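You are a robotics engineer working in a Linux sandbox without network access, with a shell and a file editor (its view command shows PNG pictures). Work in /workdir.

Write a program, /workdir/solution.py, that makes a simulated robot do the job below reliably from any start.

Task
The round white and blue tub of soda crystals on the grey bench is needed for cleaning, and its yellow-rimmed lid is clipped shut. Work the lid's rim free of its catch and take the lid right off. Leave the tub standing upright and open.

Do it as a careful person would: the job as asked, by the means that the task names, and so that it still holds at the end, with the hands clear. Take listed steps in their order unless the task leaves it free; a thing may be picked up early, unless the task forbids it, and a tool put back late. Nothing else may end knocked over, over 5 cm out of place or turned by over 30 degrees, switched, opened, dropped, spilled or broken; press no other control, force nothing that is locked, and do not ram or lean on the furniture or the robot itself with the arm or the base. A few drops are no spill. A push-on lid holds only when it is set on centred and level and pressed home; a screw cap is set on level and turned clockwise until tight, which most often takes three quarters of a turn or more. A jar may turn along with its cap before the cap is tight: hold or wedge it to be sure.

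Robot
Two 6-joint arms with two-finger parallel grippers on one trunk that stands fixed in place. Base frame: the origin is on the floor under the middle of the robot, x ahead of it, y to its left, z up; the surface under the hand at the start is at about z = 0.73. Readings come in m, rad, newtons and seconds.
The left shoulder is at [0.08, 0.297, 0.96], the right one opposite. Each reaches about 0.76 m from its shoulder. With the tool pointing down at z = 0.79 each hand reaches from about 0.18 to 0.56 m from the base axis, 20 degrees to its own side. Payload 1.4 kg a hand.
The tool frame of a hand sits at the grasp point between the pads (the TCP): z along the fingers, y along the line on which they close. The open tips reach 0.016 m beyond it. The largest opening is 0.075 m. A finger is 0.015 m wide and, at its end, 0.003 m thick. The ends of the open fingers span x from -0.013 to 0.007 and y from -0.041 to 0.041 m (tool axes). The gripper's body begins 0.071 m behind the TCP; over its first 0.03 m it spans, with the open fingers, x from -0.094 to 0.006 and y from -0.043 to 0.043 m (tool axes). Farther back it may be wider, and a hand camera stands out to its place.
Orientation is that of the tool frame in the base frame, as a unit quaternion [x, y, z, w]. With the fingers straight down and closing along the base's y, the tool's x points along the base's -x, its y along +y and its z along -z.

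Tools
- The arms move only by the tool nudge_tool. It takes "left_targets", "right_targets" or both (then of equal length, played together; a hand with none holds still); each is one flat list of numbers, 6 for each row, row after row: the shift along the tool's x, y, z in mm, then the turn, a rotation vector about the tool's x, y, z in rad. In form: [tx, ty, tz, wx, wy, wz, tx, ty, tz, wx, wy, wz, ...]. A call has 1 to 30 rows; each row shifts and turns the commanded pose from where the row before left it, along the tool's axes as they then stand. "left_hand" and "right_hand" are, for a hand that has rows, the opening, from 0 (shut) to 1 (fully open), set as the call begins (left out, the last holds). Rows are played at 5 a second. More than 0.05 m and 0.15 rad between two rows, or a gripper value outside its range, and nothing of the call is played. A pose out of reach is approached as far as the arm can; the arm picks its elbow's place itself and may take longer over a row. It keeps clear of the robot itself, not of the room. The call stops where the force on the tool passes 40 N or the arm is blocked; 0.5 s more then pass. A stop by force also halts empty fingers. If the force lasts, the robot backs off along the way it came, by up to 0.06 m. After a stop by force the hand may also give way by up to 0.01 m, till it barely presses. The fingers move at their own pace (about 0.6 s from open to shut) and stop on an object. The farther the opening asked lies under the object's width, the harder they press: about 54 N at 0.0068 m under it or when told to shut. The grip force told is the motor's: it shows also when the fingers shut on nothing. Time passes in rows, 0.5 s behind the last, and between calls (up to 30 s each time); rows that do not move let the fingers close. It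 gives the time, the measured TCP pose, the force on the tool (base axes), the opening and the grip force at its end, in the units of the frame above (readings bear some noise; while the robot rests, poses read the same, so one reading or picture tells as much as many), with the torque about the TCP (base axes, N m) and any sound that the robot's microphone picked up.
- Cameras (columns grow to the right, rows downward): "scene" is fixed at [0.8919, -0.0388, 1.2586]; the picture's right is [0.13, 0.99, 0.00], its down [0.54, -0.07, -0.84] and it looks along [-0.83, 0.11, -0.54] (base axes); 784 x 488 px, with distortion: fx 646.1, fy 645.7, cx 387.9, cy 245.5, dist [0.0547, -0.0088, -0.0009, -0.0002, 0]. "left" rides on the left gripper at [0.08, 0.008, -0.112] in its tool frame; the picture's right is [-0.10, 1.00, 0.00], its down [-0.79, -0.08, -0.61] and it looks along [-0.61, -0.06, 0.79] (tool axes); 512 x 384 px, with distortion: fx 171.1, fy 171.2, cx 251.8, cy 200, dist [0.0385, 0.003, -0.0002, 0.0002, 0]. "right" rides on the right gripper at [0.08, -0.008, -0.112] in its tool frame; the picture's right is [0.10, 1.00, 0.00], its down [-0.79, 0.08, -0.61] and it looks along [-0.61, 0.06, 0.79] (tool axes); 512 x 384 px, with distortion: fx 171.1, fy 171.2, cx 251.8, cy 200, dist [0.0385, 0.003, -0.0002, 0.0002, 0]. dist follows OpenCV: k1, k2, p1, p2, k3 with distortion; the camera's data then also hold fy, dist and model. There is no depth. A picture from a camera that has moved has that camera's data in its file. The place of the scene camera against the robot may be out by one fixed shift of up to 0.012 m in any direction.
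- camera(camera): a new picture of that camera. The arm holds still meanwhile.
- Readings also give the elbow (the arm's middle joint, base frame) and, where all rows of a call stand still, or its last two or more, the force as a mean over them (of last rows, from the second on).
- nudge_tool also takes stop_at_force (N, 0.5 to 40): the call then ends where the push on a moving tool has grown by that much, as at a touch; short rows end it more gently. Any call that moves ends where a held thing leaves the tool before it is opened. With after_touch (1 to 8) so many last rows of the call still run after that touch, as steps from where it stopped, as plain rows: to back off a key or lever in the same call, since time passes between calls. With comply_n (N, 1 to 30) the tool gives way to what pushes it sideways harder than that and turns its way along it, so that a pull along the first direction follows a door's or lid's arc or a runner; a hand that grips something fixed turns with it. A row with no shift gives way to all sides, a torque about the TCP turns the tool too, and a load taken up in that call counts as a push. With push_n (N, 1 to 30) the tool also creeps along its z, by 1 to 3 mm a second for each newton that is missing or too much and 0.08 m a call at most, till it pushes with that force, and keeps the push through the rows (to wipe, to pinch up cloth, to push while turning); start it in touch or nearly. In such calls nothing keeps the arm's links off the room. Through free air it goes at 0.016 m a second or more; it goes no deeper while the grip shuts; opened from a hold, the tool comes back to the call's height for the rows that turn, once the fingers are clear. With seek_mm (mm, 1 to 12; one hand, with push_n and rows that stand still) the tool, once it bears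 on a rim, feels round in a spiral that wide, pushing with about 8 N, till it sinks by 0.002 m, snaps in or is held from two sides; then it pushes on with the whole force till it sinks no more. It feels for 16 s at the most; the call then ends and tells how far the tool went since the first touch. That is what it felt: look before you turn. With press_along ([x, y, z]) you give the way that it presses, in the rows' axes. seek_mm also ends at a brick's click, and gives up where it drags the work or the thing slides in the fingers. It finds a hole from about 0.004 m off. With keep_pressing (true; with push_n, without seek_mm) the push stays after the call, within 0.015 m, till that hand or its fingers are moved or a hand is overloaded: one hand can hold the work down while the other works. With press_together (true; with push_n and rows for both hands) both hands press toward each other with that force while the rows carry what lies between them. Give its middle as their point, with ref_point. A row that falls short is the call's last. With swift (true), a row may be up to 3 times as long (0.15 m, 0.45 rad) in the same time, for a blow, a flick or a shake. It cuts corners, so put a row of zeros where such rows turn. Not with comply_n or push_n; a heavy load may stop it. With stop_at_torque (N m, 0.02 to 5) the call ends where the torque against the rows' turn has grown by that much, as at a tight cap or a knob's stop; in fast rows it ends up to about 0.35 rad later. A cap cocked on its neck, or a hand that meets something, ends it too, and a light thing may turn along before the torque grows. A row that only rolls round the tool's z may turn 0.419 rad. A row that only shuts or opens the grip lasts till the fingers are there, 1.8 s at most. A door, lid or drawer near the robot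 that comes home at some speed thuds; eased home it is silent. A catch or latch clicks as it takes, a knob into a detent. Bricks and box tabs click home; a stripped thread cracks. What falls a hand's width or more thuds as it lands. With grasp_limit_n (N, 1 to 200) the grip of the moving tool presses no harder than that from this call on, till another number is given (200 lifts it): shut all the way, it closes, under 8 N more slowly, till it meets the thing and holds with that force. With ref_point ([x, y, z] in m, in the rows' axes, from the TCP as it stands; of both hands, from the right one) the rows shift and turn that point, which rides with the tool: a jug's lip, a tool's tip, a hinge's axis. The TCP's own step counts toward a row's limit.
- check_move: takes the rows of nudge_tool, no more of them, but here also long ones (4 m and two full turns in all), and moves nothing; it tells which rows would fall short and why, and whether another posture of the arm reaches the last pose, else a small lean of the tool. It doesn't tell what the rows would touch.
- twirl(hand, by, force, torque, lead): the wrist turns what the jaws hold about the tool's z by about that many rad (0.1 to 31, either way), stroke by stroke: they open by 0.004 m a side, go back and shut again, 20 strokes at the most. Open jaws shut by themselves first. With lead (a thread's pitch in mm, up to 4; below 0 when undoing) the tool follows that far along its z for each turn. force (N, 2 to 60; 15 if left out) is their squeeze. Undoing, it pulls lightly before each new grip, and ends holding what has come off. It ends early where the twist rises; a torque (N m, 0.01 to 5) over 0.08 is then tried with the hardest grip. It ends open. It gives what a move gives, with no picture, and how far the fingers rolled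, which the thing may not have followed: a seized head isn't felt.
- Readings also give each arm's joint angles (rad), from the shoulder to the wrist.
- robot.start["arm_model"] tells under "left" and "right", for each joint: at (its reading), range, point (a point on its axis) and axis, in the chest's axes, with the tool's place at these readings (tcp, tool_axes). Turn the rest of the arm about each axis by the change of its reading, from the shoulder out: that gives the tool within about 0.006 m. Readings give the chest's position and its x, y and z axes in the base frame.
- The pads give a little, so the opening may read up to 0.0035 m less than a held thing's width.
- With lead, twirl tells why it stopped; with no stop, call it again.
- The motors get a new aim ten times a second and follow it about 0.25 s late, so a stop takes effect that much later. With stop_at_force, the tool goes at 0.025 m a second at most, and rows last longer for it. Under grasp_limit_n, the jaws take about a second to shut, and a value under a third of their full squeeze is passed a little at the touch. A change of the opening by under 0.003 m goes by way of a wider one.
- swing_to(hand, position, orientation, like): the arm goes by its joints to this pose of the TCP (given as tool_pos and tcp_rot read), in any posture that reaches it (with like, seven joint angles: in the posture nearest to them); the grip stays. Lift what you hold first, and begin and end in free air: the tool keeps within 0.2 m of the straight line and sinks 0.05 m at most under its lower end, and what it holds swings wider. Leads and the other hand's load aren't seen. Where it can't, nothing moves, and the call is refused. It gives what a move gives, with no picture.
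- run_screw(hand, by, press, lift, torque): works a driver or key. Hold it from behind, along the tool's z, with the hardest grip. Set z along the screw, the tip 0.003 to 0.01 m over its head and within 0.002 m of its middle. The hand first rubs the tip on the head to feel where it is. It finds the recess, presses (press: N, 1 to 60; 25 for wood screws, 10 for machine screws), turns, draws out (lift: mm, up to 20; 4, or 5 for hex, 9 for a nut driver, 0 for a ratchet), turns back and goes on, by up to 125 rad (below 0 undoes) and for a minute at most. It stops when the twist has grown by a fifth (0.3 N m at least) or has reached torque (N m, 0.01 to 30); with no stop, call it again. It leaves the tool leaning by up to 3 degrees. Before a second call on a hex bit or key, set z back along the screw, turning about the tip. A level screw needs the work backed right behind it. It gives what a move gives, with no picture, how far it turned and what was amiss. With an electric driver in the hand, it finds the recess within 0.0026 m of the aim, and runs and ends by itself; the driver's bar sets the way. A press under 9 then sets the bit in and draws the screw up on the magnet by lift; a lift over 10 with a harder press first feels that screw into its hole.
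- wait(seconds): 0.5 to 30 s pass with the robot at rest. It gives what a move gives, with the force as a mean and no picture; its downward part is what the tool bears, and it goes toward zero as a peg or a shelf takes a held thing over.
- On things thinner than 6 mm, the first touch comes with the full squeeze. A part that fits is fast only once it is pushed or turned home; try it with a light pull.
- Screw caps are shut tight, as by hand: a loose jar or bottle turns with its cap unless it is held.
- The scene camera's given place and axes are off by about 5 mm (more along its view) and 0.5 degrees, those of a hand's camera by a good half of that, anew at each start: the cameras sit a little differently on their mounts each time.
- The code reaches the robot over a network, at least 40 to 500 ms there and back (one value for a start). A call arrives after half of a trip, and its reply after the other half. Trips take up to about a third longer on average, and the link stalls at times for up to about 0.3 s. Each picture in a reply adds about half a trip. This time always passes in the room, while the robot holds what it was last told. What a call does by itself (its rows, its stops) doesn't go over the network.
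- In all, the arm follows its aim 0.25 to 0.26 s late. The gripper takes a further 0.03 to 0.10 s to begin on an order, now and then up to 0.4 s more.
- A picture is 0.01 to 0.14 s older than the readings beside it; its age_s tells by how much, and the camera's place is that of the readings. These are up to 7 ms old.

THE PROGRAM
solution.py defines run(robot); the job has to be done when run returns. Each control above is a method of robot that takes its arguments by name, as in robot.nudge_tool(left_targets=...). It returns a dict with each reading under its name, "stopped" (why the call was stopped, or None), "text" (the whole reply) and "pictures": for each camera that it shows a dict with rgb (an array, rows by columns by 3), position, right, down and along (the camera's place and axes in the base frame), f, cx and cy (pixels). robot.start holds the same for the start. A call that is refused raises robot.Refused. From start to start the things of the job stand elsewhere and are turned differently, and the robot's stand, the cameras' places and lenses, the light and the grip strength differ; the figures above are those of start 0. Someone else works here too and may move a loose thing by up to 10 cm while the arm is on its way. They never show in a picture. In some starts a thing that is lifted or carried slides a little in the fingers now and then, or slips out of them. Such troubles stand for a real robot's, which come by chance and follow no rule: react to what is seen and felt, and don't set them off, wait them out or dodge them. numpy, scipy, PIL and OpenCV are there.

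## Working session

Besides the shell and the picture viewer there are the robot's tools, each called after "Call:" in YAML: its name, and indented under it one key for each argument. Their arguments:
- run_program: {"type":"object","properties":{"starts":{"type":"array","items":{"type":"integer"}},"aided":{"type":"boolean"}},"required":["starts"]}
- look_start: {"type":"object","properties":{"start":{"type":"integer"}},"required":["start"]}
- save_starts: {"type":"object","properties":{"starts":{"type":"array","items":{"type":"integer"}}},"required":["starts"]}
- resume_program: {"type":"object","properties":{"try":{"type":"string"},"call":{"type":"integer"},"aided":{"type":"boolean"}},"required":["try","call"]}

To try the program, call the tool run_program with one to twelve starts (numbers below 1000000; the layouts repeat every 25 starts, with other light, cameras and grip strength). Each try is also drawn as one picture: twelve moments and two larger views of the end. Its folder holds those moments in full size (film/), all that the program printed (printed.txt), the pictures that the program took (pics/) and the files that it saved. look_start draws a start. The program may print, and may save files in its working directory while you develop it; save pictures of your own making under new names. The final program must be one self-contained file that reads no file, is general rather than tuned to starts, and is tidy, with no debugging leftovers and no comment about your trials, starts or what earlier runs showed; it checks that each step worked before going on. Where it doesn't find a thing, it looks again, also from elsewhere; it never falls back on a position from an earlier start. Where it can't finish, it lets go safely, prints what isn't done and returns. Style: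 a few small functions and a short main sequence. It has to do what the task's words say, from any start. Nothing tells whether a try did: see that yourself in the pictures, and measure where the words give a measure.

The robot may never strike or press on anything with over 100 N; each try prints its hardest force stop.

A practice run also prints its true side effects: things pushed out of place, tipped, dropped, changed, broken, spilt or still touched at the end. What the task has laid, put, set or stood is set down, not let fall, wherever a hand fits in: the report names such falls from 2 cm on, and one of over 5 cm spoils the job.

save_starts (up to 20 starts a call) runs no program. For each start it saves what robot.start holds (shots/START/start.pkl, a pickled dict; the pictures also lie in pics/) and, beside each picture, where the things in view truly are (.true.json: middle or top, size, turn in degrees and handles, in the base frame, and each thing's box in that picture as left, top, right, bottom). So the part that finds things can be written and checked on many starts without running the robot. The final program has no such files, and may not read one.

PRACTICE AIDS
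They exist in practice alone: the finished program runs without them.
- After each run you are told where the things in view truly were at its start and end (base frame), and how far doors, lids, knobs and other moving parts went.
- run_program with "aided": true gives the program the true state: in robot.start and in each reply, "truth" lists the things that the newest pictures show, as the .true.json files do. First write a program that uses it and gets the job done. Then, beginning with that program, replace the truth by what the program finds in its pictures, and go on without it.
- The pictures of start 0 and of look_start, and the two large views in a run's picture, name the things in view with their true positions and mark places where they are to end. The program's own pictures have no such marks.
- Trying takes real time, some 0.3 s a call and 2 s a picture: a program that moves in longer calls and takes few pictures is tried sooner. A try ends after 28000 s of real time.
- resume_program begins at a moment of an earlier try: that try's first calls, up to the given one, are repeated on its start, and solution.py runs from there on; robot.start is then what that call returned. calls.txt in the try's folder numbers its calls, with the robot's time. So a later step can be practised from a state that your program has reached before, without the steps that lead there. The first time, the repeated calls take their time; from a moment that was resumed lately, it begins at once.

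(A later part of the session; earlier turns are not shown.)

View /workdir/z0.png

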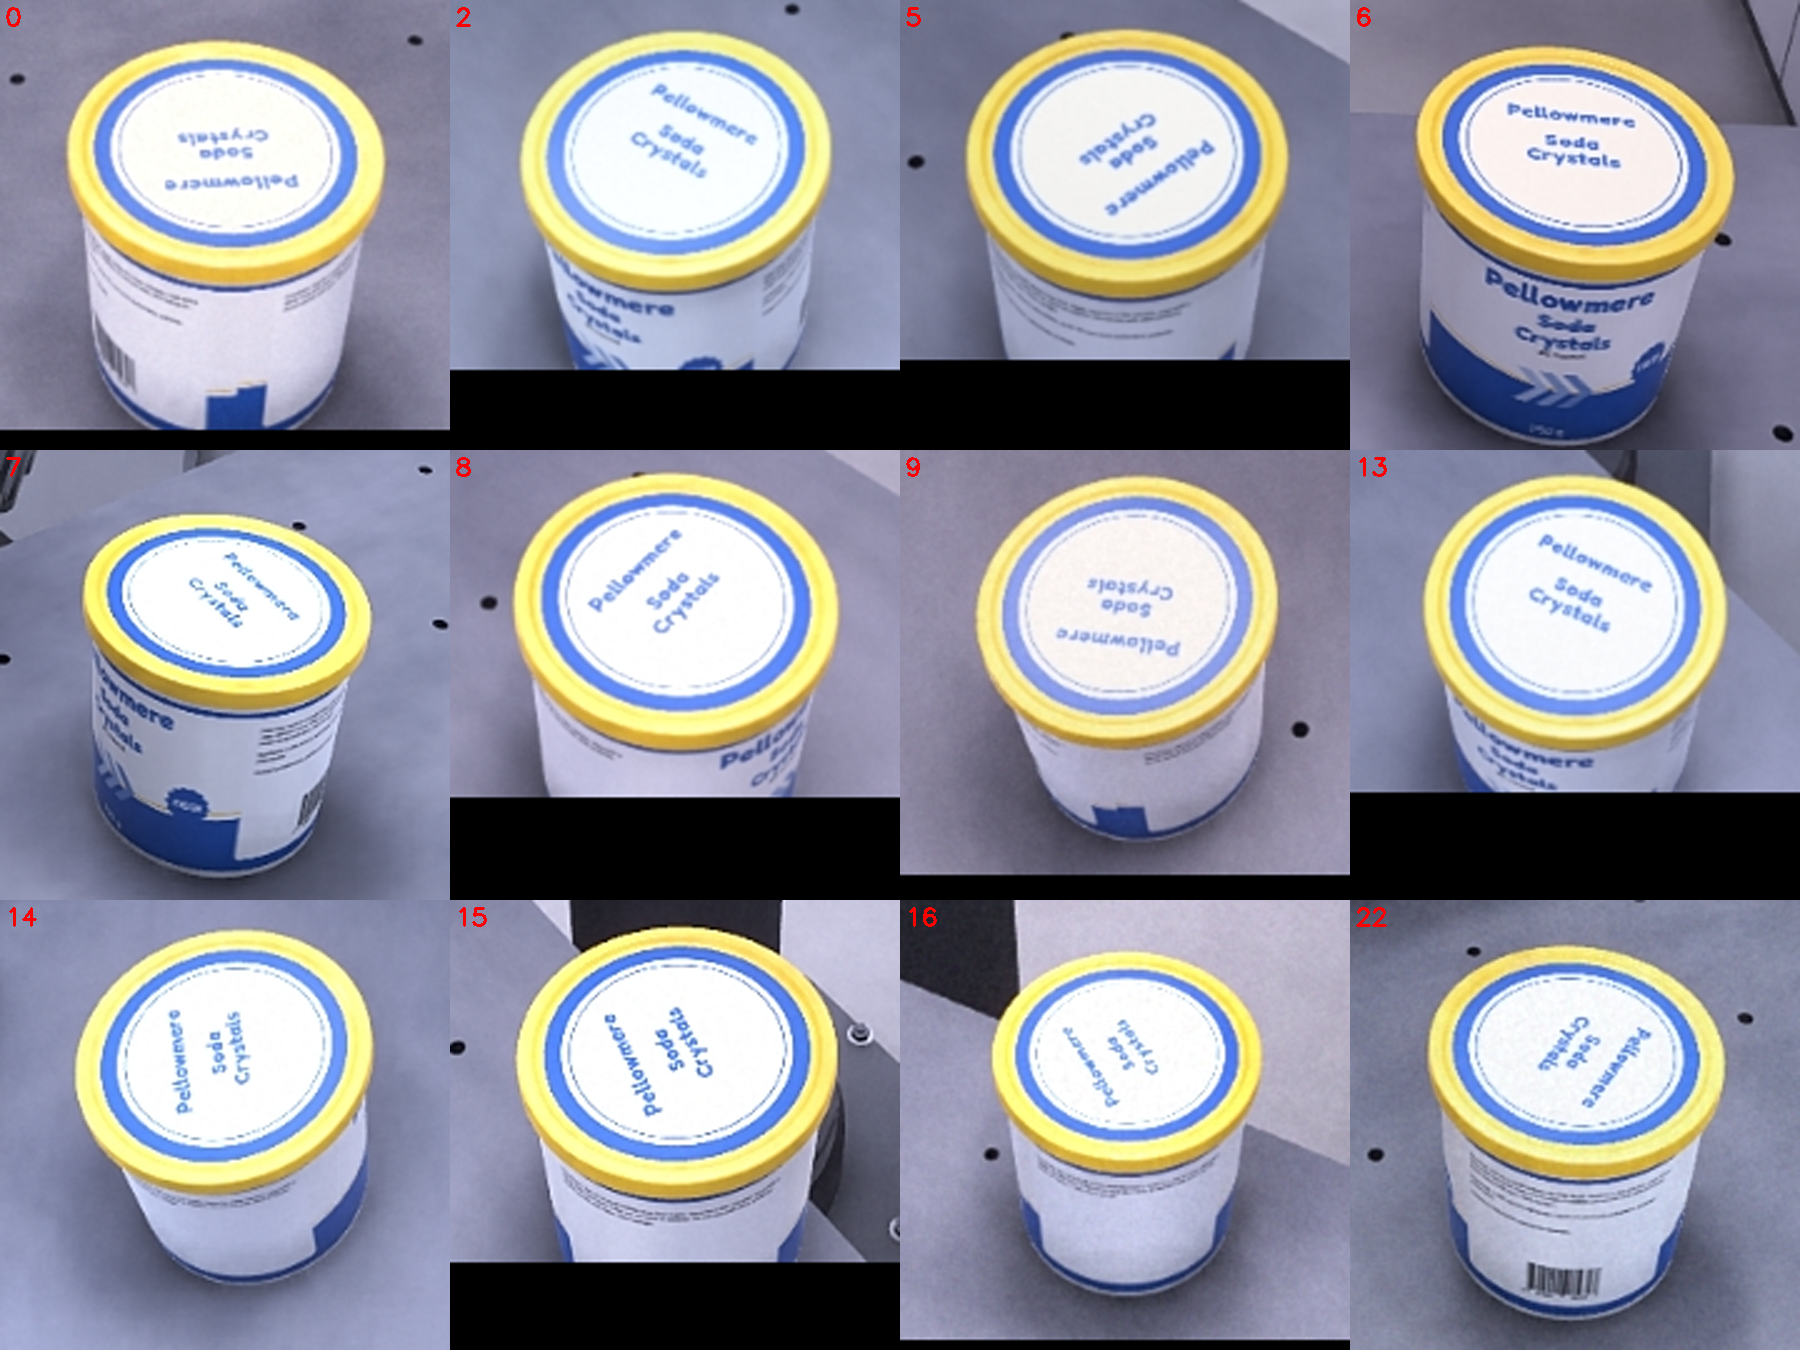

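```bash
mkdir -p /workdir/dev; cd /workdir/dev; cat > lib.py <<'E'
import numpy as np, cv2, json, pickle
from scipy.spatial.transform import Rotation as Rot
from scipy.optimize import least_squares
np.set_printoptions(precision=4, suppress=True, linewidth=160)
UP = np.array([0, 0, 1.0])
def unit(v):
    v = np.asarray(v, float); return v / np.linalg.norm(v)
def rv(w): return Rot.from_rotvec(w).as_matrix()
def rvec(R): return Rot.from_matrix(R).as_rotvec()
def frame(z, y):
    z = unit(z); y = np.asarray(y, float); y = unit(y - z * (y @ z))
    return np.column_stack([np.cross(y, z), y, z])
class Kin:
    def __init__(s, start, side):
        m = start['arm_model'][side]
        s.at = np.array(m['at']); s.rng = np.array(m['range'])
        c = np.array(start['chest position'])
        s.pt = np.array(m['point']) + c; s.ax = np.array(m['axis'])
        s.tcp = np.array(m['tcp']) + c
        s.R0 = Rot.from_matrix(np.array(m['tool_axes']).T).as_matrix()
        s.idx = [0, 1, 3, 4, 5, 6]
    def fk(s, q, jac=False):
        R = np.eye(3); t = np.zeros(3); P = []; A = []
        for i in s.idx:
            P.append(R @ s.pt[i] + t); A.append(R @ s.ax[i])
            Ri = cv2.Rodrigues(unit(s.ax[i]) * (q[i] - s.at[i]))[0]
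            t = t + R @ (s.pt[i] - Ri @ s.pt[i]); R = R @ Ri
        p = R @ s.tcp + t
        if jac:
            P = np.array(P); A = np.array(A)
            return p, R @ s.R0, np.vstack([np.cross(A, p - P).T, A.T]), P
        return p, R @ s.R0
    def ik(s, p, R, q0=None):
        q = np.array(s.at if q0 is None else q0, float)
        for it in range(80):
            pp, RR, J, _ = s.fk(q, True)
            e = np.r_[p - pp, 0.2 * cv2.Rodrigues(R @ RR.T)[0].ravel()]
            if np.linalg.norm(e) < 2e-4: break
            J[3:] *= 0.2
            dq = J.T @ np.linalg.solve(J @ J.T + 2e-4 * np.eye(6), e)
            dq *= min(1, 0.4 / np.abs(dq).max())
            q[s.idx] += dq
            q = np.clip(q, s.rng[:, 0], s.rng[:, 1])
        return q, np.linalg.norm(e)
    def margin(s, q):
        return np.minimum(q - s.rng[:, 0], s.rng[:, 1] - q)[s.idx]
E
cat > reach.py <<'E'
from lib import *
d=pickle.load(open('../shots/0/start.pkl','rb'))
K={s:Kin(d,s) for s in('left','right')}
for s in range(25):
    t=json.load(open(f'../shots/{s}/pics/000_scene.true.json'))
    c=np.array([th for th in t['things'] if th['name']=='lid'][0]['centre'])
    out=f'{s:2d} {c[:2]}'
    for side,y in(('left',.3),('right',-.3)):
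        u=c-np.array([.06,y,c[2]]); D=np.linalg.norm(u); u/=D
        # steepest pitch for touching lid centre
        best=None
        for pitch in range(90,-1,-5):
            a=np.radians(pitch); z=u*np.cos(a)-UP*np.sin(a)
            R=frame(z,np.cross(UP,u))
            q,e=K[side].ik(c+UP*.005-z*.016,R)
            if e<1e-3: best=pitch;break
        # horizontal pinch at near rim
        R=frame(u,UP); q,e=K[side].ik(c-u*(.053+.016),R)
        out+=f' | {side} D={D:.3f} pitch={best} pinch e={e:.3f} q={np.round(q[[1,3,4,6]],2)}'
    print(out)
E
python3 reach.py
```

```text
 0 [0.454 0.066] | left D=0.458 pitch=90 pinch e=0.298 q=[ 1.06  3.05 -1.54 -1.57] | right D=0.538 pitch=75 pinch e=0.126 q=[ 1.05  2.48 -1.54  1.57]
 1 [0.615 0.047] | left D=0.610 pitch=60 pinch e=0.024 q=[ 1.08  2.1  -1.54 -1.57] | right D=0.655 pitch=50 pinch e=0.000 q=[ 1.13  1.89 -1.45  1.57]
 2 [ 0.667 -0.081] | left D=0.717 pitch=35 pinch e=0.000 q=[ 1.24  1.56 -1.22 -1.57] | right D=0.645 pitch=50 pinch e=0.000 q=[ 1.12  1.94 -1.49  1.57]
 3 [ 0.578 -0.129] | left D=0.673 pitch=45 pinch e=0.000 q=[ 1.16  1.8  -1.39 -1.57] | right D=0.545 pitch=70 pinch e=0.113 q=[ 1.05  2.43 -1.54  1.57]
 4 [0.611 0.055] | left D=0.603 pitch=60 pinch e=0.032 q=[ 1.08  2.13 -1.54 -1.57] | right D=0.655 pitch=50 pinch e=0.000 q=[ 1.13  1.89 -1.45  1.57]
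 5 [ 0.576 -0.045] | left D=0.621 pitch=55 pinch e=0.012 q=[ 1.09  2.05 -1.54 -1.57] | right D=0.576 pitch=65 pinch e=0.067 q=[ 1.06  2.27 -1.54  1.57]
 6 [0.643 0.011] | left D=0.651 pitch=50 pinch e=0.000 q=[ 1.13  1.91 -1.47 -1.57] | right D=0.661 pitch=45 pinch e=0.000 q=[ 1.14  1.86 -1.43  1.57]
 7 [ 0.552 -0.095] | left D=0.631 pitch=55 pinch e=0.000 q=[ 1.1   2.   -1.54 -1.57] | right D=0.533 pitch=75 pinch e=0.135 q=[ 1.04  2.5  -1.54  1.57]
 8 [0.642 0.013] | left D=0.649 pitch=50 pinch e=0.000 q=[ 1.12  1.92 -1.47 -1.57] | right D=0.661 pitch=45 pinch e=0.000 q=[ 1.14  1.86 -1.43  1.57]
 9 [0.588 0.024] | left D=0.596 pitch=60 pinch e=0.041 q=[ 1.07  2.17 -1.54 -1.57] | right D=0.619 pitch=55 pinch e=0.013 q=[ 1.09  2.06 -1.54  1.57]
10 [0.624 0.184] | left D=0.576 pitch=65 pinch e=0.067 q=[ 1.06  2.27 -1.54 -1.57] | right D=0.743 pitch=25 pinch e=0.000 q=[ 1.3   1.39 -1.12  1.57]
11 [ 0.556 -0.004] | left D=0.582 pitch=65 pinch e=0.059 q=[ 1.06  2.24 -1.54 -1.57] | right D=0.578 pitch=65 pinch e=0.065 q=[ 1.06  2.26 -1.54  1.57]
12 [0.702 0.1  ] | left D=0.672 pitch=45 pinch e=0.000 q=[ 1.16  1.8  -1.39 -1.57] | right D=0.756 pitch=20 pinch e=0.000 q=[ 1.34  1.29 -1.06  1.57]
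13 [0.643 0.126] | left D=0.608 pitch=60 pinch e=0.026 q=[ 1.08  2.11 -1.54 -1.57] | right D=0.722 pitch=30 pinch e=0.000 q=[ 1.25  1.52 -1.2   1.57]
14 [0.635 0.003] | left D=0.647 pitch=50 pinch e=0.000 q=[ 1.12  1.93 -1.48 -1.57] | right D=0.650 pitch=50 pinch e=0.000 q=[ 1.13  1.91 -1.47  1.57]
15 [0.523 0.088] | left D=0.509 pitch=80 pinch e=0.183 q=[ 1.04  2.67 -1.54 -1.57] | right D=0.604 pitch=60 pinch e=0.031 q=[ 1.08  2.13 -1.54  1.57]
16 [0.496 0.03 ] | left D=0.513 pitch=80 pinch e=0.175 q=[ 1.04  2.64 -1.54 -1.57] | right D=0.547 pitch=70 pinch e=0.111 q=[ 1.05  2.42 -1.54  1.57]
17 [0.569 0.019] | left D=0.581 pitch=65 pinch e=0.060 q=[ 1.06  2.24 -1.54 -1.57] | right D=0.601 pitch=60 pinch e=0.035 q=[ 1.08  2.15 -1.54  1.57]
18 [ 0.581 -0.021] | left D=0.612 pitch=60 pinch e=0.022 q=[ 1.08  2.09 -1.54 -1.57] | right D=0.591 pitch=60 pinch e=0.047 q=[ 1.07  2.19 -1.54  1.57]
19 [0.555 0.12 ] | left D=0.527 pitch=75 pinch e=0.146 q=[ 1.04  2.55 -1.54 -1.57] | right D=0.649 pitch=50 pinch e=0.000 q=[ 1.12  1.92 -1.47  1.57]
20 [0.692 0.061] | left D=0.676 pitch=45 pinch e=0.000 q=[ 1.16  1.78 -1.38 -1.57] | right D=0.728 pitch=30 pinch e=0.000 q=[ 1.26  1.49 -1.18  1.57]
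21 [0.611 0.083] | left D=0.592 pitch=60 pinch e=0.046 q=[ 1.07  2.19 -1.54 -1.57] | right D=0.671 pitch=45 pinch e=0.000 q=[ 1.16  1.81 -1.39  1.57]
22 [0.404 0.008] | left D=0.451 pitch=90 pinch e=0.305 q=[ 1.09  3.05 -1.54 -1.57] | right D=0.462 pitch=90 pinch e=0.294 q=[ 1.04  3.05 -1.54  1.57]
23 [0.553 0.067] | left D=0.545 pitch=70 pinch e=0.113 q=[ 1.05  2.43 -1.54 -1.57] | right D=0.615 pitch=55 pinch e=0.018 q=[ 1.09  2.08 -1.54  1.57]
24 [ 0.658 -0.146] | left D=0.746 pitch=25 pinch e=0.000 q=[ 1.31  1.37 -1.11 -1.57] | right D=0.618 pitch=55 pinch e=0.015 q=[ 1.09  2.07 -1.54  1.57]
```

```bash
cd /workdir/dev; cat > arm.py <<'E'
class Bot:
    def __init__(s, robot):
        s.r = robot; s.last = robot.start; s.kin = {k: Kin(START0 if 'arm_model' not in robot.start else robot.start, k) for k in ('left', 'right')}
        s.cmd = {k: s.pose(k) for k in ('left', 'right')}
        s.truth = robot.start.get('truth')
    def pose(s, k):
        return np.array(s.last[k + '_tool_pos']), Rot.from_quat(s.last[k + '_tcp_rot']).as_matrix()
    def take(s, rep):
        if 'left_tool_pos' in rep: s.last = rep
        if rep.get('truth'): s.truth = rep['truth']
        return rep
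    def rows(s, k, p, R, step=0.03, turn=0.12, n=None):
        p0, R0 = s.cmd[k]; w = rvec(R0.T @ R)
        n = n or int(max(1, np.ceil(np.linalg.norm(p - p0) / step), np.ceil(np.linalg.norm(w) / turn)))
        out = []
        for i in range(n):
            Ri = R0 @ rv(w * i / n)
            out.append(list(Ri.T @ (p - p0) / n * 1000) + list(w / n))
        return out
    def go(s, k, p, R=None, grip=None, step=0.03, turn=0.12, still=0, n=None, **kw):
        R = s.cmd[k][1] if R is None else R
        rows = s.rows(k, np.array(p), R, step, turn, n) + [[0] * 6] * still
        for i in range(0, len(rows), 30):
            a = {k + '_targets': [float(x) for r in rows[i:i + 30] for x in r]}
            if grip is not None: a[k + '_hand'] = grip
            rep = s.take(s.r.nudge_tool(**a, **kw))
            if rep['stopped']: break
        s.cmd[k] = (np.array(p), R) if not rep['stopped'] else s.pose(k)
        return rep
    def by(s, k, d, **kw):
        return s.go(k, s.cmd[k][0] + np.array(d), **kw)
    def settle(s, k, p, R, n=2, gain=0.8):
        for i in range(n):
            pm, Rm = s.pose(k)
            s.go(k, s.cmd[k][0] + gain * (p - pm), rv(gain * rvec(R @ Rm.T)) @ s.cmd[k][1])
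    def swing(s, k, p, R):
        q, e = s.kin[k].ik(p, R)
        rep = s.take(s.r.swing_to(hand=k, position=[float(x) for x in p], orientation=[float(x) for x in Rot.from_matrix(R).as_quat()]))
        s.cmd[k] = (np.array(p), R)
        return rep
    def cam(s, c):
        rep = s.take(s.r.camera(camera=c)); return rep['pictures'][c]
    def thing(s, name):
        t = s.truth['things'] if isinstance(s.truth, dict) else s.truth
        m = [x for x in t if x['name'] == name]
        return m[0] if m else None
    def show(s, tag, *ks):
        o = f"[{tag}] t={s.last['clock']:.1f} stop={s.last['stopped']}"
        for k in ks:
            p, R = s.pose(k)
            o += f"\n   {k} p={p} cmd-p={(s.cmd[k][0]-p)*1000}mm rot={np.degrees(rvec(s.cmd[k][1]@R.T)).round(1)} F={s.last[k+'_force']} M={s.last[k+'_moment']} w={s.last[k+'_grip_width']} g={s.last[k+'_grasp_force']}"
        for n in ('soda crystals tub', 'lid'):
            t = s.thing(n) if s.truth else None
            if t: o += f"\n   {n[-3:]} {t['centre']} yaw {t['yaw']} tilt {t['tilt']} {t['foot_top_z']}"
        snd = [l for l in s.last['text'].split('\n') if 'sound' in l.lower() or 'heard' in l.lower()]
        print(o, *snd)
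E
cat > mk.sh <<'E'
#!/bin/bash
cd /workdir/dev; cat lib.py arm.py "$@" > ../solution.py
E
chmod +x mk.sh
cat > e1.py <<'E'
def run(robot):
    b = Bot(robot)
    print(b.truth)
    c = np.array(b.thing('lid')['centre'])
    k = 'left'
    u = unit([c[0] - .06, c[1] - .3, 0])
    R = frame(u, UP)
    b.by('right', [-0.05, -0.12, 0.05]); b.show('r', 'right')
    print(b.last['text']); print(b.last.keys(), b.last['pictures'].keys())
    Rt = rv(np.cross(UP, u) * 0.3) @ R
    rep = b.swing(k, c - u * .13 + UP * .03, Rt); print(rep['text']); b.show('swing', k)
    b.cam(k); b.cam('scene')
    p = c - u * .09
    b.go(k, p, rv(np.cross(UP, u) * 0.08) @ R); b.show('go', k)
    b.by(k, [0, 0, 0]); b.show('zero', k)
    b.by(k, [0, 0, 0]); b.show('zero', k)
    b.settle(k, p, b.cmd[k][1]); b.show('settle', k)
    b.cam(k); b.cam('scene')
    b.go(k, b.cmd[k][0] - UP * .03, grip=0.3); b.show('low', k)
    b.cam(k); b.cam('scene')
E
./mk.sh e1.py
```

```text
(no output)
```

Call:
run_program:
  starts: [6]
  aided: true

```text
start 6: the program ran to its end; ended at 12 s after 14 calls; force stops 0; side effects: none; picture: runs/004_start6/film.png
truly, at the start (base frame, m): soda crystals tub middle [0.643, 0.011, 0.784], turned 39.0 degrees; light switch middle [0.441, -0.448, 0.782], turned to 60.0 degrees (shut 0.0, open 60.0); aluminium blank middle [0.575, -0.366, 0.771], turned -135.0 degrees; lid middle [0.643, 0.011, 0.836], turned 39.0 degrees; aluminium blank middle [0.635, -0.306, 0.771], turned -135.0 degrees; vice switch middle [0.391, -0.497, 0.782], turned to 0.0 degrees (shut 0.0, open 60.0); blank rack middle [0.622, -0.354, 0.741], turned -135.0 degrees; main switch middle [0.491, -0.502, 0.795], turned to 90.0 degrees (shut 0.0, open 90.0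); aluminium blank middle [0.67, -0.341, 0.771], turned -135.0 degrees; program switch middle [0.338, -0.55, 0.782], turned to 0.0 degrees (shut 0.0, open 60.0)
truly, at the end (base frame, m): soda crystals tub middle [0.643, 0.011, 0.784], turned 39.0 degrees; lid middle [0.643, 0.011, 0.836], turned 39.0 degrees; light switch middle [0.441, -0.448, 0.782], turned to 60.0 degrees (shut 0.0, open 60.0); vice switch middle [0.391, -0.497, 0.782], turned to 0.0 degrees (shut 0.0, open 60.0); milled heart middle [0.791, -0.186, 0.743], turned -138.0 degrees; parts tray middle [0.792, -0.184, 0.739], turned -134.0 degrees; milled heart middle [0.838, -0.139, 0.743], turned -131.0 degrees; program switch middle [0.338, -0.55, 0.782], turned to 0.0 degrees (shut 0.0, open 60.0); main switch middle [0.491, -0.502, 0.795], turned to 90.0 degrees (shut 0.0, open 90.0); aluminium blank middle [0.575, -0.366, 0.771], turned -135.0 degrees; aluminium blank middle [0.635, -0.306, 0.771], turned -135.0 degrees; table button middle [0.288, -0.602, 0.775], slid to -0.0 (shut 0.0, open 0.004); blank rack middle [0.622, -0.354, 0.741], turned -135.0 degrees; chip brush middle [0.969, 0.021, 0.738], turned -131.0 degrees; aluminium blank middle [0.67, -0.341, 0.771], turned -135.0 degrees; reset button middle [0.256, -0.634, 0.775], slid to -0.0 (shut 0.0, open 0.004)
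truly, parts that move: light switch turns from 0 (shut) to 60 (open) degrees: 60 at the start, 60 to 60 on the way, 60 at the end; vice switch turns from 0 (shut) to 60 (open) degrees: 0 at the start, 0 to 0 on the way, 0 at the end; main switch turns from 0 (shut) to 90 (open) degrees: 90 at the start, 90 to 90 on the way, 90 at the end; program switch turns from 0 (shut) to 60 (open) degrees: 0 at the start, 0 to 0 on the way, 0 at the end; table button slides from 0 (shut) to 4 (open) mm: -0 at the start, -0 to -0 on the way, -0 at the end; reset button slides from 0 (shut) to 4 (open) mm: -0 at the start, -0 to -0 on the way, -0 at the end
tool's z of", 'chest position', 'chest axes', 'truth', 'pictures']) dict_keys([])
clock: 3.4
left_tool_pos: [0.5273, 0.0645, 0.8716]
left_tcp_rot: [0.682, 0.421, 0.312, 0.51]
left_force: [0.8, -1.1, 2.8]
left_moment: [-0.04, 0.13, -0.02]
left_grip_width: 0.075
left_grasp_force: 0.2
left_joint angles: [0.586, 0.672, 0.0, 2.253, -1.061, 1.684, -1.534]
left_elbow: [0.2131, 0.1982, 1.1671]
right_tool_pos: [0.3128, -0.2841, 0.9983]
right_tcp_rot: [0.0, 1.0, -0.005, 0.004]
right_force: [2.9, 0.8, 2.0]
right_moment: [-0.05, -0.04, -0.03]
right_grip_width: 0.075
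right_grasp_force: 0.0
right_joint angles: [0.059, 0.089, 0.0, 1.658, 1.386, 1.583, 0.059]
right_elbow: [0.103, -0.297, 1.2229]
chest position: [0.0001, -0.0002, 0.96]
chest axes: [[1.0, 0.0, 0.0], [0.0, 1.0, 0.0], [0.0, 0.0, 1.0]]
[swing] t=3.4 stop=None
   left p=[0.5273 0.0645 0.8716] cmd-p=[-0.7746  4.2379 -5.6   ]mm rot=[0.5 0.5 0.4] F=[0.8, -1.1, 2.8] M=[-0.04, 0.13, -0.02] w=0.075 g=0.2
   tub [0.643, 0.011, 0.784] yaw 39.0 tilt 0 [0.73, 0.837]
   lid [0.643, 0.011, 0.836] yaw 39.0 tilt 0 [0.831, 0.841]
[go] t=5.2 stop=None
   left p=[0.5605 0.0496 0.8365] cmd-p=[ 1.8637  1.3724 -0.5   ]mm rot=[ 0.2 -0.4 -0. ] F=[-2.9, 0.4, 5.5] M=[0.01, 0.16, 0.08] w=0.075 g=0.0
   tub [0.643, 0.011, 0.784] yaw 39.0 tilt 0 [0.73, 0.837]
   lid [0.643, 0.011, 0.836] yaw 39.0 tilt 0 [0.831, 0.841]
[zero] t=6.1 stop=None
   left p=[0.5605 0.0498 0.8366] cmd-p=[ 1.8637  1.1724 -0.6   ]mm rot=[ 0.1 -0.3  0.1] F=[-2.8, 0.2, 3.0] M=[0.03, 0.06, 0.05] w=0.075 g=0.2
   tub [0.643, 0.011, 0.784] yaw 39.0 tilt 0 [0.73, 0.837]
   lid [0.643, 0.011, 0.836] yaw 39.0 tilt 0 [0.831, 0.841]
[zero] t=7.0 stop=None
   left p=[0.5606 0.0498 0.8367] cmd-p=[ 1.7637  1.1724 -0.7   ]mm rot=[ 0.1 -0.3  0.1] F=[-2.5, 0.4, 3.1] M=[-0.01, 0.08, 0.07] w=0.075 g=0.1
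   tub [0.643, 0.011, 0.784] yaw 39.0 tilt 0 [0.73, 0.837]
   lid [0.643, 0.011, 0.836] yaw 39.0 tilt 0 [0.831, 0.841]
[settle] t=8.8 stop=None
   left p=[0.5629 0.0515 0.8365] cmd-p=[ 0.5257  0.0681 -1.38  ]mm rot=[ 0.3 -0.6 -0.3] F=[-4.3, 1.6, 4.8] M=[-0.04, 0.08, 0.05] w=0.075 g=0.1
   tub [0.643, 0.011, 0.784] yaw 39.0 tilt 0 [0.73, 0.837]
   lid [0.643, 0.011, 0.836] yaw 39.0 tilt 0 [0.831, 0.841]
[low] t=11.1 stop=None
   left p=[0.5624 0.0508 0.8057] cmd-p=[ 1.0257  0.7681 -0.58  ]mm rot=[ 0.2 -0.3  0.1] F=[-1.7, 0.7, 3.3] M=[0.01, 0.07, 0.05] w=0.0229 g=0.0
   tub [0.643, 0.011, 0.784] yaw 39.0 tilt 0 [0.73, 0.837]
   lid [0.643, 0.011, 0.836] yaw 39.0 tilt 0 [0.831, 0.841]
```

```bash
cd /workdir/runs/004_start6; ls . pics film; cat calls.txt | cut -c1-200; head -c 1500 printed.txt
```

```text
.:
calls.txt
film
film.png
pics
printed.txt
solution.py

film:
00_0s.png
01_0s.png
02_4s.png
03_4s.png
04_9s.png
05_9s.png
06_9s.png
07_9s.png
08_12s.png
09_12s.png
10_12s.png
11_12s.png

pics:
000_left.json
000_left.png
000_right.json
000_right.png
000_scene.json
000_scene.png
003_left.json
003_left.png
004_scene.json
004_scene.png
010_left.json
010_left.png
012_scene.json
012_scene.png
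014_left.json
014_left.png
015_scene.json
015_scene.png
1 1.6 s nudge_tool
2 3.4 s swing_to
3 3.6 s camera
4 3.9 s camera
5 5.2 s nudge_tool
6 6.1 s nudge_tool
7 7.0 s nudge_tool
8 7.9 s nudge_tool
9 8.8 s nudge_tool
10 9.1 s camera
11 9.3 s camera
12 11.1 s nudge_tool
13 11.2 s camera
14 11.5 s camera
[{'name': 'soda crystals tub', 'centre': [0.643, 0.011, 0.784], 'size': [0.11, 0.11, 0.107], 'yaw': 39.0, 'tilt': 0, 'foot_top_z': [0.73, 0.837]}, {'name': 'light switch', 'centre': [0.441, -0.448, 0.782], 'handles': [[0.44, -0.447, 0.788]], 'moves': 'turns', 'axis': [0.12, -0.12, -0.98], 'pivot': [0.442, -0.45, 0.768], 'now': 60.0, 'shut_open': [0.0, 60.0]}, {'name': 'aluminium blank', 'centre': [0.575, -0.366, 0.771], 'size': [0.052, 0.02, 0.072], 'yaw': -135.0, 'tilt': 0, 'foot_top_z': [0.735, 0.807]}, {'name': 'lid', 'centre': [0.643, 0.011, 0.836], 'size': [0.118, 0.118, 0.01], 'yaw': 39.0, 'tilt': 0, 'foot_top_z': [0.831, 0.841]}, {'name': 'aluminium blank', 'centre': [0.635, -0.306, 0.771], 'size': [0.052, 0.02, 0.072], 'yaw': -135.0, 'tilt': 0, 'foot_top_z': [0.735, 0.807]}, {'name': 'vice switch', 'centre': [0.391, -0.497, 0.782], 'handles': [[0.39, -0.497, 0.788]], 'moves': 'turns', 'axis': [0.12, -0.12, -0.98], 'pivot': [0.393, -0.499, 0.768], 'now': 0.0, 'shut_open': [0.0, 60.0]}, {'name': 'blank rack', 'centre': [0.622, -0.354, 0.741], 'size': [0.182, 0.112, 0.022], 'yaw': -135.0, 'tilt': 0, 'foot_top_z': [0.73, 0.752]}, {'name': 'main switch', 'centre': [0.491, -0.502, 0.795], 'handles': [[0.49, -0.501, 0.801]], 'moves': 'turns', 'axis': [0.12, -0.12, -0.98], 'pivot': [0.493, -0.504, 0.781], 'now': 90.0, 'shut_open': [0.0, 90.0]}, {'name': 'aluminium blank', 'centre': [0.67, -0.341, 0.771], 'size': [0.052, 0.02, 0.072], 'yaw': -135.0, 'tilt': 0, 'foot_top_z':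 [0
```

View /workdir/runs/004_start6/film.png

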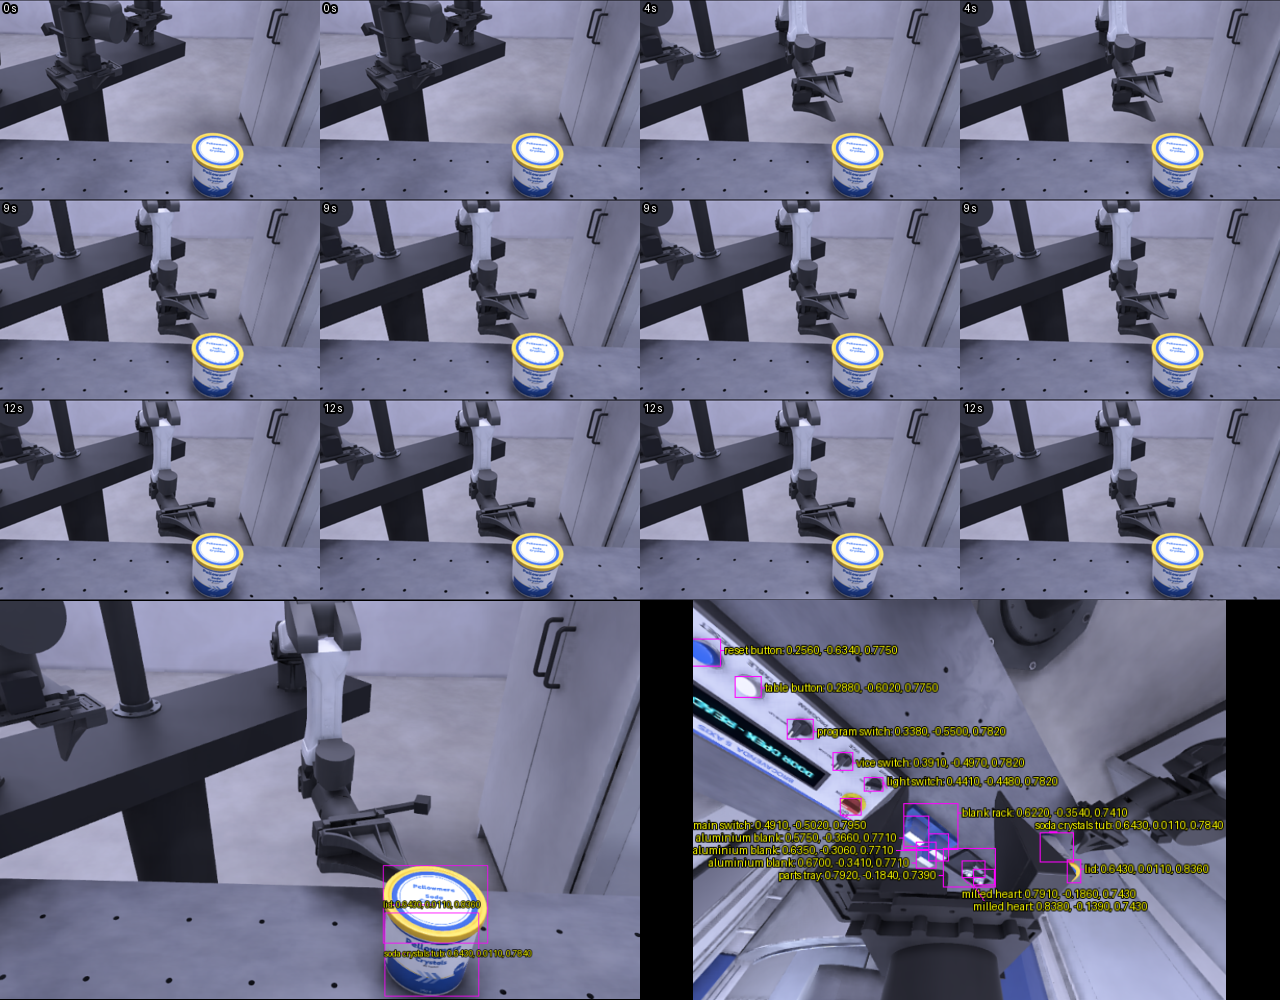

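```bash
cd /workdir/dev; cat > mont.py <<'E'
import sys,cv2,numpy as np,glob
# mont.py out cols scale [crop x0,y0,x1,y1] files...
out,cols,sc=sys.argv[1],int(sys.argv[2]),float(sys.argv[3]); a=sys.argv[4:]; crop=None
if ',' in a[0] and not a[0].endswith('png'): crop=list(map(int,a[0].split(','))); a=a[1:]
ims=[]
for f in a:
    im=cv2.imread(f)
    if crop: im=im[crop[1]:crop[3],crop[0]:crop[2]]
    im=cv2.resize(im,None,fx=sc,fy=sc,interpolation=cv2.INTER_CUBIC if sc>1 else cv2.INTER_AREA)
    cv2.putText(im,'/'.join(f.split('/')[-3::2])[:-4],(3,14),0,0.45,(0,0,255),1); ims.append(im)
h=max(i.shape[0] for i in ims); w=max(i.shape[1] for i in ims)
ims=[cv2.copyMakeBorder(i,0,h-i.shape[0],0,w-i.shape[1],0) for i in ims]
while len(ims)%cols: ims.append(np.zeros_like(ims[0]))
cv2.imwrite(out,np.vstack([np.hstack(ims[i:i+cols]) for i in range(0,len(ims),cols)]))
E
python3 mont.py v.png 3 2.6 156,110,356,330 ../runs/004_start6/pics/0{03,10,14}_left.png
```

```text
(no output)
```

View /workdir/dev/v.png

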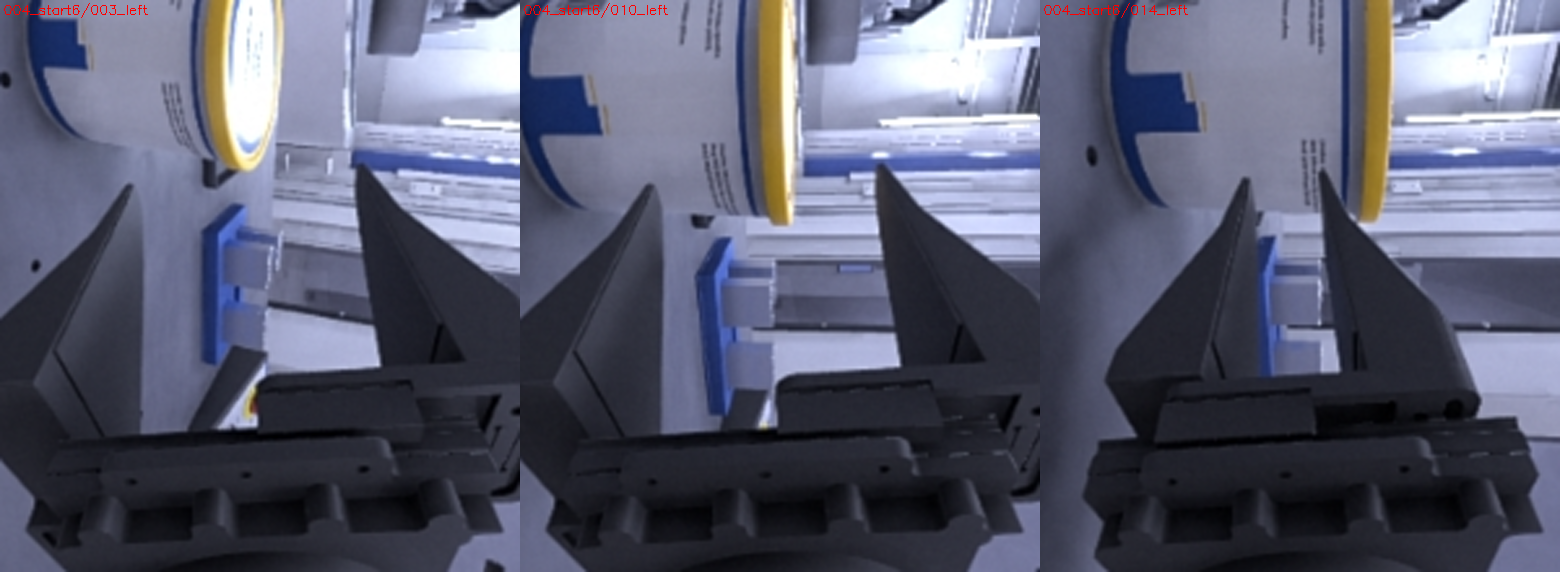

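```bash
cd /workdir/dev; cat > e2.py <<'E'
def run(robot):
    b = Bot(robot)
    c = np.array(b.thing('lid')['centre'])
    k = 'left'
    u = unit([c[0] - .06, c[1] - .3, 0])
    R = frame(u, UP)
    b.by('right', [-0.05, -0.12, 0.05])
    Rt = rv(np.cross(UP, u) * 0.3) @ R
    b.swing(k, c - u * .13 + UP * .03, Rt)
    p = c - u * .09
    R1 = rv(np.cross(UP, u) * 0.03) @ R
    b.go(k, p, R1, grip=0.4)
    b.settle(k, p, R1); b.cam(k); b.show('settle', k)
    for i in range(10):
        b.by(k, u * .004); b.cam(k); b.show('in', k)
        if np.linalg.norm(np.array(b.thing('lid')['centre']) - c) > .0025: break
    b.by(k, [0,0,0], grip=0, still=4); b.cam(k); b.show('pinch', k)
    for i in range(5):
        b.by(k, UP * .005, still=2); b.cam(k); b.show('up', k)
    b.cam('scene')
E
./mk.sh e2.py
```

```text
(no output)
```

Call:
run_program:
  starts: [6]
  aided: true

```text
start 6: the program ran to its end; ended at 26 s after 33 calls; force stops 0; side effects: soda tub/cap is still touched; picture: runs/005_start6/film.png
truly, at the start (base frame, m): soda crystals tub middle [0.643, 0.011, 0.784], turned 39.0 degrees; light switch middle [0.441, -0.448, 0.782], turned to 60.0 degrees (shut 0.0, open 60.0); aluminium blank middle [0.575, -0.366, 0.771], turned -135.0 degrees; lid middle [0.643, 0.011, 0.836], turned 39.0 degrees; aluminium blank middle [0.635, -0.306, 0.771], turned -135.0 degrees; vice switch middle [0.391, -0.497, 0.782], turned to 0.0 degrees (shut 0.0, open 60.0); blank rack middle [0.622, -0.354, 0.741], turned -135.0 degrees; main switch middle [0.491, -0.502, 0.795], turned to 90.0 degrees (shut 0.0, open 90.0); aluminium blank middle [0.67, -0.341, 0.771], turned -135.0 degrees; program switch middle [0.338, -0.55, 0.782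], turned to 0.0 degrees (shut 0.0, open 60.0)
truly, at the end (base frame, m): soda crystals tub middle [0.644, 0.01, 0.785], turned 38.0 degrees; lid middle [0.646, 0.01, 0.837], turned 38.0 degrees; light switch middle [0.441, -0.448, 0.782], turned to 60.0 degrees (shut 0.0, open 60.0); vice switch middle [0.391, -0.497, 0.782], turned to 0.0 degrees (shut 0.0, open 60.0); milled heart middle [0.791, -0.186, 0.743], turned -138.0 degrees; parts tray middle [0.792, -0.184, 0.739], turned -134.0 degrees; milled heart middle [0.838, -0.139, 0.743], turned -131.0 degrees; program switch middle [0.338, -0.55, 0.782], turned to 0.0 degrees (shut 0.0, open 60.0); main switch middle [0.491, -0.502, 0.795], turned to 90.0 degrees (shut 0.0, open 90.0); aluminium blank middle [0.575, -0.366, 0.771], turned -135.0 degrees; aluminium blank middle [0.635, -0.306, 0.771], turned -135.0 degrees; table button middle [0.288, -0.602, 0.775], slid to -0.0 (shut 0.0, open 0.004); chip brush middle [0.969, 0.021, 0.738], turned -131.0 degrees; aluminium blank middle [0.67, -0.341, 0.771], turned -135.0 degrees; blank rack middle [0.622, -0.354, 0.741], turned -135.0 degrees; reset button middle [0.256, -0.634, 0.775], slid to -0.0 (shut 0.0, open 0.004)
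truly, parts that move: light switch turns from 0 (shut) to 60 (open) degrees: 60 at the start, 60 to 60 on the way, 60 at the end; vice switch turns from 0 (shut) to 60 (open) degrees: 0 at the start, 0 to 0 on the way, 0 at the end; main switch turns from 0 (shut) to 90 (open) degrees: 90 at the start, 90 to 90 on the way, 90 at the end; program switch turns from 0 (shut) to 60 (open) degrees: 0 at the start, 0 to 0 on the way, 0 at the end; table button slides from 0 (shut) to 4 (open) mm: -0 at the start, -0 to -0 on the way, -0 at the end; reset button slides from 0 (shut) to 4 (open) mm: -0 at the start, -0 to -0 on the way, -0 at the end
1.0454 -6.34  ]mm rot=[ 0.8  0.5 -0.1] F=[-3.2, 1.0, 2.7] M=[-0.09, -0.06, 0.03] w=0.0307 g=0.0
   tub [0.643, 0.011, 0.784] yaw 39.0 tilt 0 [0.73, 0.837]
   lid [0.643, 0.011, 0.836] yaw 39.0 tilt 0 [0.831, 0.841]
[in] t=13.7 stop=None
   left p=[0.5823 0.04   0.8407] cmd-p=[ 1.9887  0.6688 -5.74  ]mm rot=[ 0.7  0.4 -0.2] F=[-3.1, 0.8, 2.6] M=[-0.04, 0.0, 0.02] w=0.0306 g=0.1
   tub [0.643, 0.011, 0.784] yaw 39.0 tilt 0 [0.73, 0.837]
   lid [0.643, 0.011, 0.836] yaw 39.0 tilt 0 [0.831, 0.841]
[in] t=14.9 stop=None
   left p=[0.585  0.0385 0.8405] cmd-p=[ 2.8725  0.3923 -5.54  ]mm rot=[ 0.8  0.5 -0.1] F=[-7.3, 2.6, 5.3] M=[-0.07, -0.03, 0.0] w=0.0306 g=0.1
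   tub [0.646, 0.009, 0.784] yaw 39.0 tilt 0 [0.73, 0.837]
   lid [0.646, 0.009, 0.836] yaw 39.0 tilt 0 [0.831, 0.841]
[pinch] t=17.1 stop=None
   left p=[0.5849 0.0384 0.8378] cmd-p=[ 2.9725  0.4923 -2.84  ]mm rot=[-0.4  0.1 -0.1] F=[-4.1, 1.7, 3.0] M=[-0.01, -0.2, 0.0] w=0.0084 g=54.9
   tub [0.646, 0.009, 0.784] yaw 39.0 tilt 0 [0.73, 0.837]
   lid [0.646, 0.009, 0.836] yaw 39.0 tilt 0 [0.831, 0.841]
[up] t=18.7 stop=None
   left p=[0.5849 0.0382 0.8381] cmd-p=[2.9725 0.6923 1.86  ]mm rot=[-0.5  0.3 -0. ] F=[-1.6, 0.3, -0.5] M=[0.03, -0.19, 0.01] w=0.0084 g=54.9
   tub [0.646, 0.009, 0.784] yaw 39.0 tilt 0 [0.73, 0.837]
   lid [0.646, 0.009, 0.836] yaw 39.0 tilt 0 [0.831, 0.841]
[up] t=20.3 stop=None
   left p=[0.585  0.0388 0.8388] cmd-p=[2.8725 0.0923 6.16  ]mm rot=[-0.7  0.1 -0.1] F=[1.6, -2.4, -4.1] M=[-0.03, -0.33, 0.07] w=0.0084 g=55.0
   tub [0.646, 0.009, 0.784] yaw 39.0 tilt 0 [0.73, 0.837]
   lid [0.646, 0.009, 0.836] yaw 39.0 tilt 0 [0.831, 0.841]
[up] t=21.9 stop=None
   left p=[0.5858 0.0386 0.8396] cmd-p=[ 2.0725  0.2923 10.36  ]mm rot=[-1.  -0.5 -0.2] F=[1.9, -1.4, -5.3] M=[0.02, -0.33, 0.05] w=0.0084 g=55.4
   tub [0.646, 0.009, 0.784] yaw 39.0 tilt 0 [0.73, 0.838]
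   lid [0.647, 0.009, 0.837] yaw 39.0 tilt 0 [0.831, 0.842]
[up] t=23.5 stop=None
   left p=[0.5852 0.0388 0.8405] cmd-p=[ 2.6725  0.0923 14.46  ]mm rot=[-1.5 -1.2 -0.2] F=[2.9, -1.4, -5.3] M=[0.01, -0.33, 0.06] w=0.0084 g=54.6
   tub [0.645, 0.009, 0.784] yaw 39.0 tilt 1 [0.73, 0.839]
   lid [0.646, 0.009, 0.837] yaw 39.0 tilt 1 [0.831, 0.843]
[up] t=25.2 stop=None
   left p=[0.5848 0.0393 0.842 ] cmd-p=[ 3.0725 -0.4077 17.96  ]mm rot=[-1.7 -1.8 -0.1] F=[2.7, -2.3, -6.6] M=[-0.02, -0.3, 0.01] w=0.0084 g=54.9
   tub [0.644, 0.01, 0.785] yaw 38.0 tilt 1 [0.729, 0.84]
   lid [0.646, 0.01, 0.837] yaw 38.0 tilt 1 [0.831, 0.844]
```

```bash
cd /workdir/dev; ls ../runs/005_start6/pics/*left.png; python3 mont.py v.png 4 3 196,90,326,230 $(ls ../runs/005_start6/pics/*left.png | tail -8); cat > e3.py <<'E'
def run(robot):
    b = Bot(robot)
    c = np.array(b.thing('lid')['centre'])
    k = 'left'
    u = unit([c[0] - .06, c[1] - .3, 0])
    R = frame(u, UP)
    b.by('right', [-0.05, -0.12, 0.05])
    Rt = rv(np.cross(UP, u) * 0.3) @ R
    b.swing(k, c - u * .13 + UP * .03, Rt)
    p = c - u * .09
    R1 = rv(np.cross(UP, u) * 0.03) @ R
    b.go(k, p, R1, grip=0.4)
    b.settle(k, p, R1)
    b.by(k, u * .028, step=.005); b.cam(k); b.show('in', k)
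    b.by(k, [0,0,0], grip=0, still=4); b.cam(k); b.show('pinch', k)
    for i in range(6):
        b.by(k, UP * .012, step=.004, still=2); b.cam(k); b.show('up', k)
    b.cam('scene')
E
./mk.sh e3.py
```

```text
../runs/005_start6/pics/000_left.png
../runs/005_start6/pics/007_left.png
../runs/005_start6/pics/009_left.png
../runs/005_start6/pics/011_left.png
../runs/005_start6/pics/013_left.png
../runs/005_start6/pics/016_left.png
../runs/005_start6/pics/018_left.png
../runs/005_start6/pics/020_left.png
../runs/005_start6/pics/022_left.png
../runs/005_start6/pics/025_left.png
../runs/005_start6/pics/027_left.png
../runs/005_start6/pics/029_left.png
../runs/005_start6/pics/031_left.png
../runs/005_start6/pics/034_left.png
../runs/005_start6/pics/036_left.png
```

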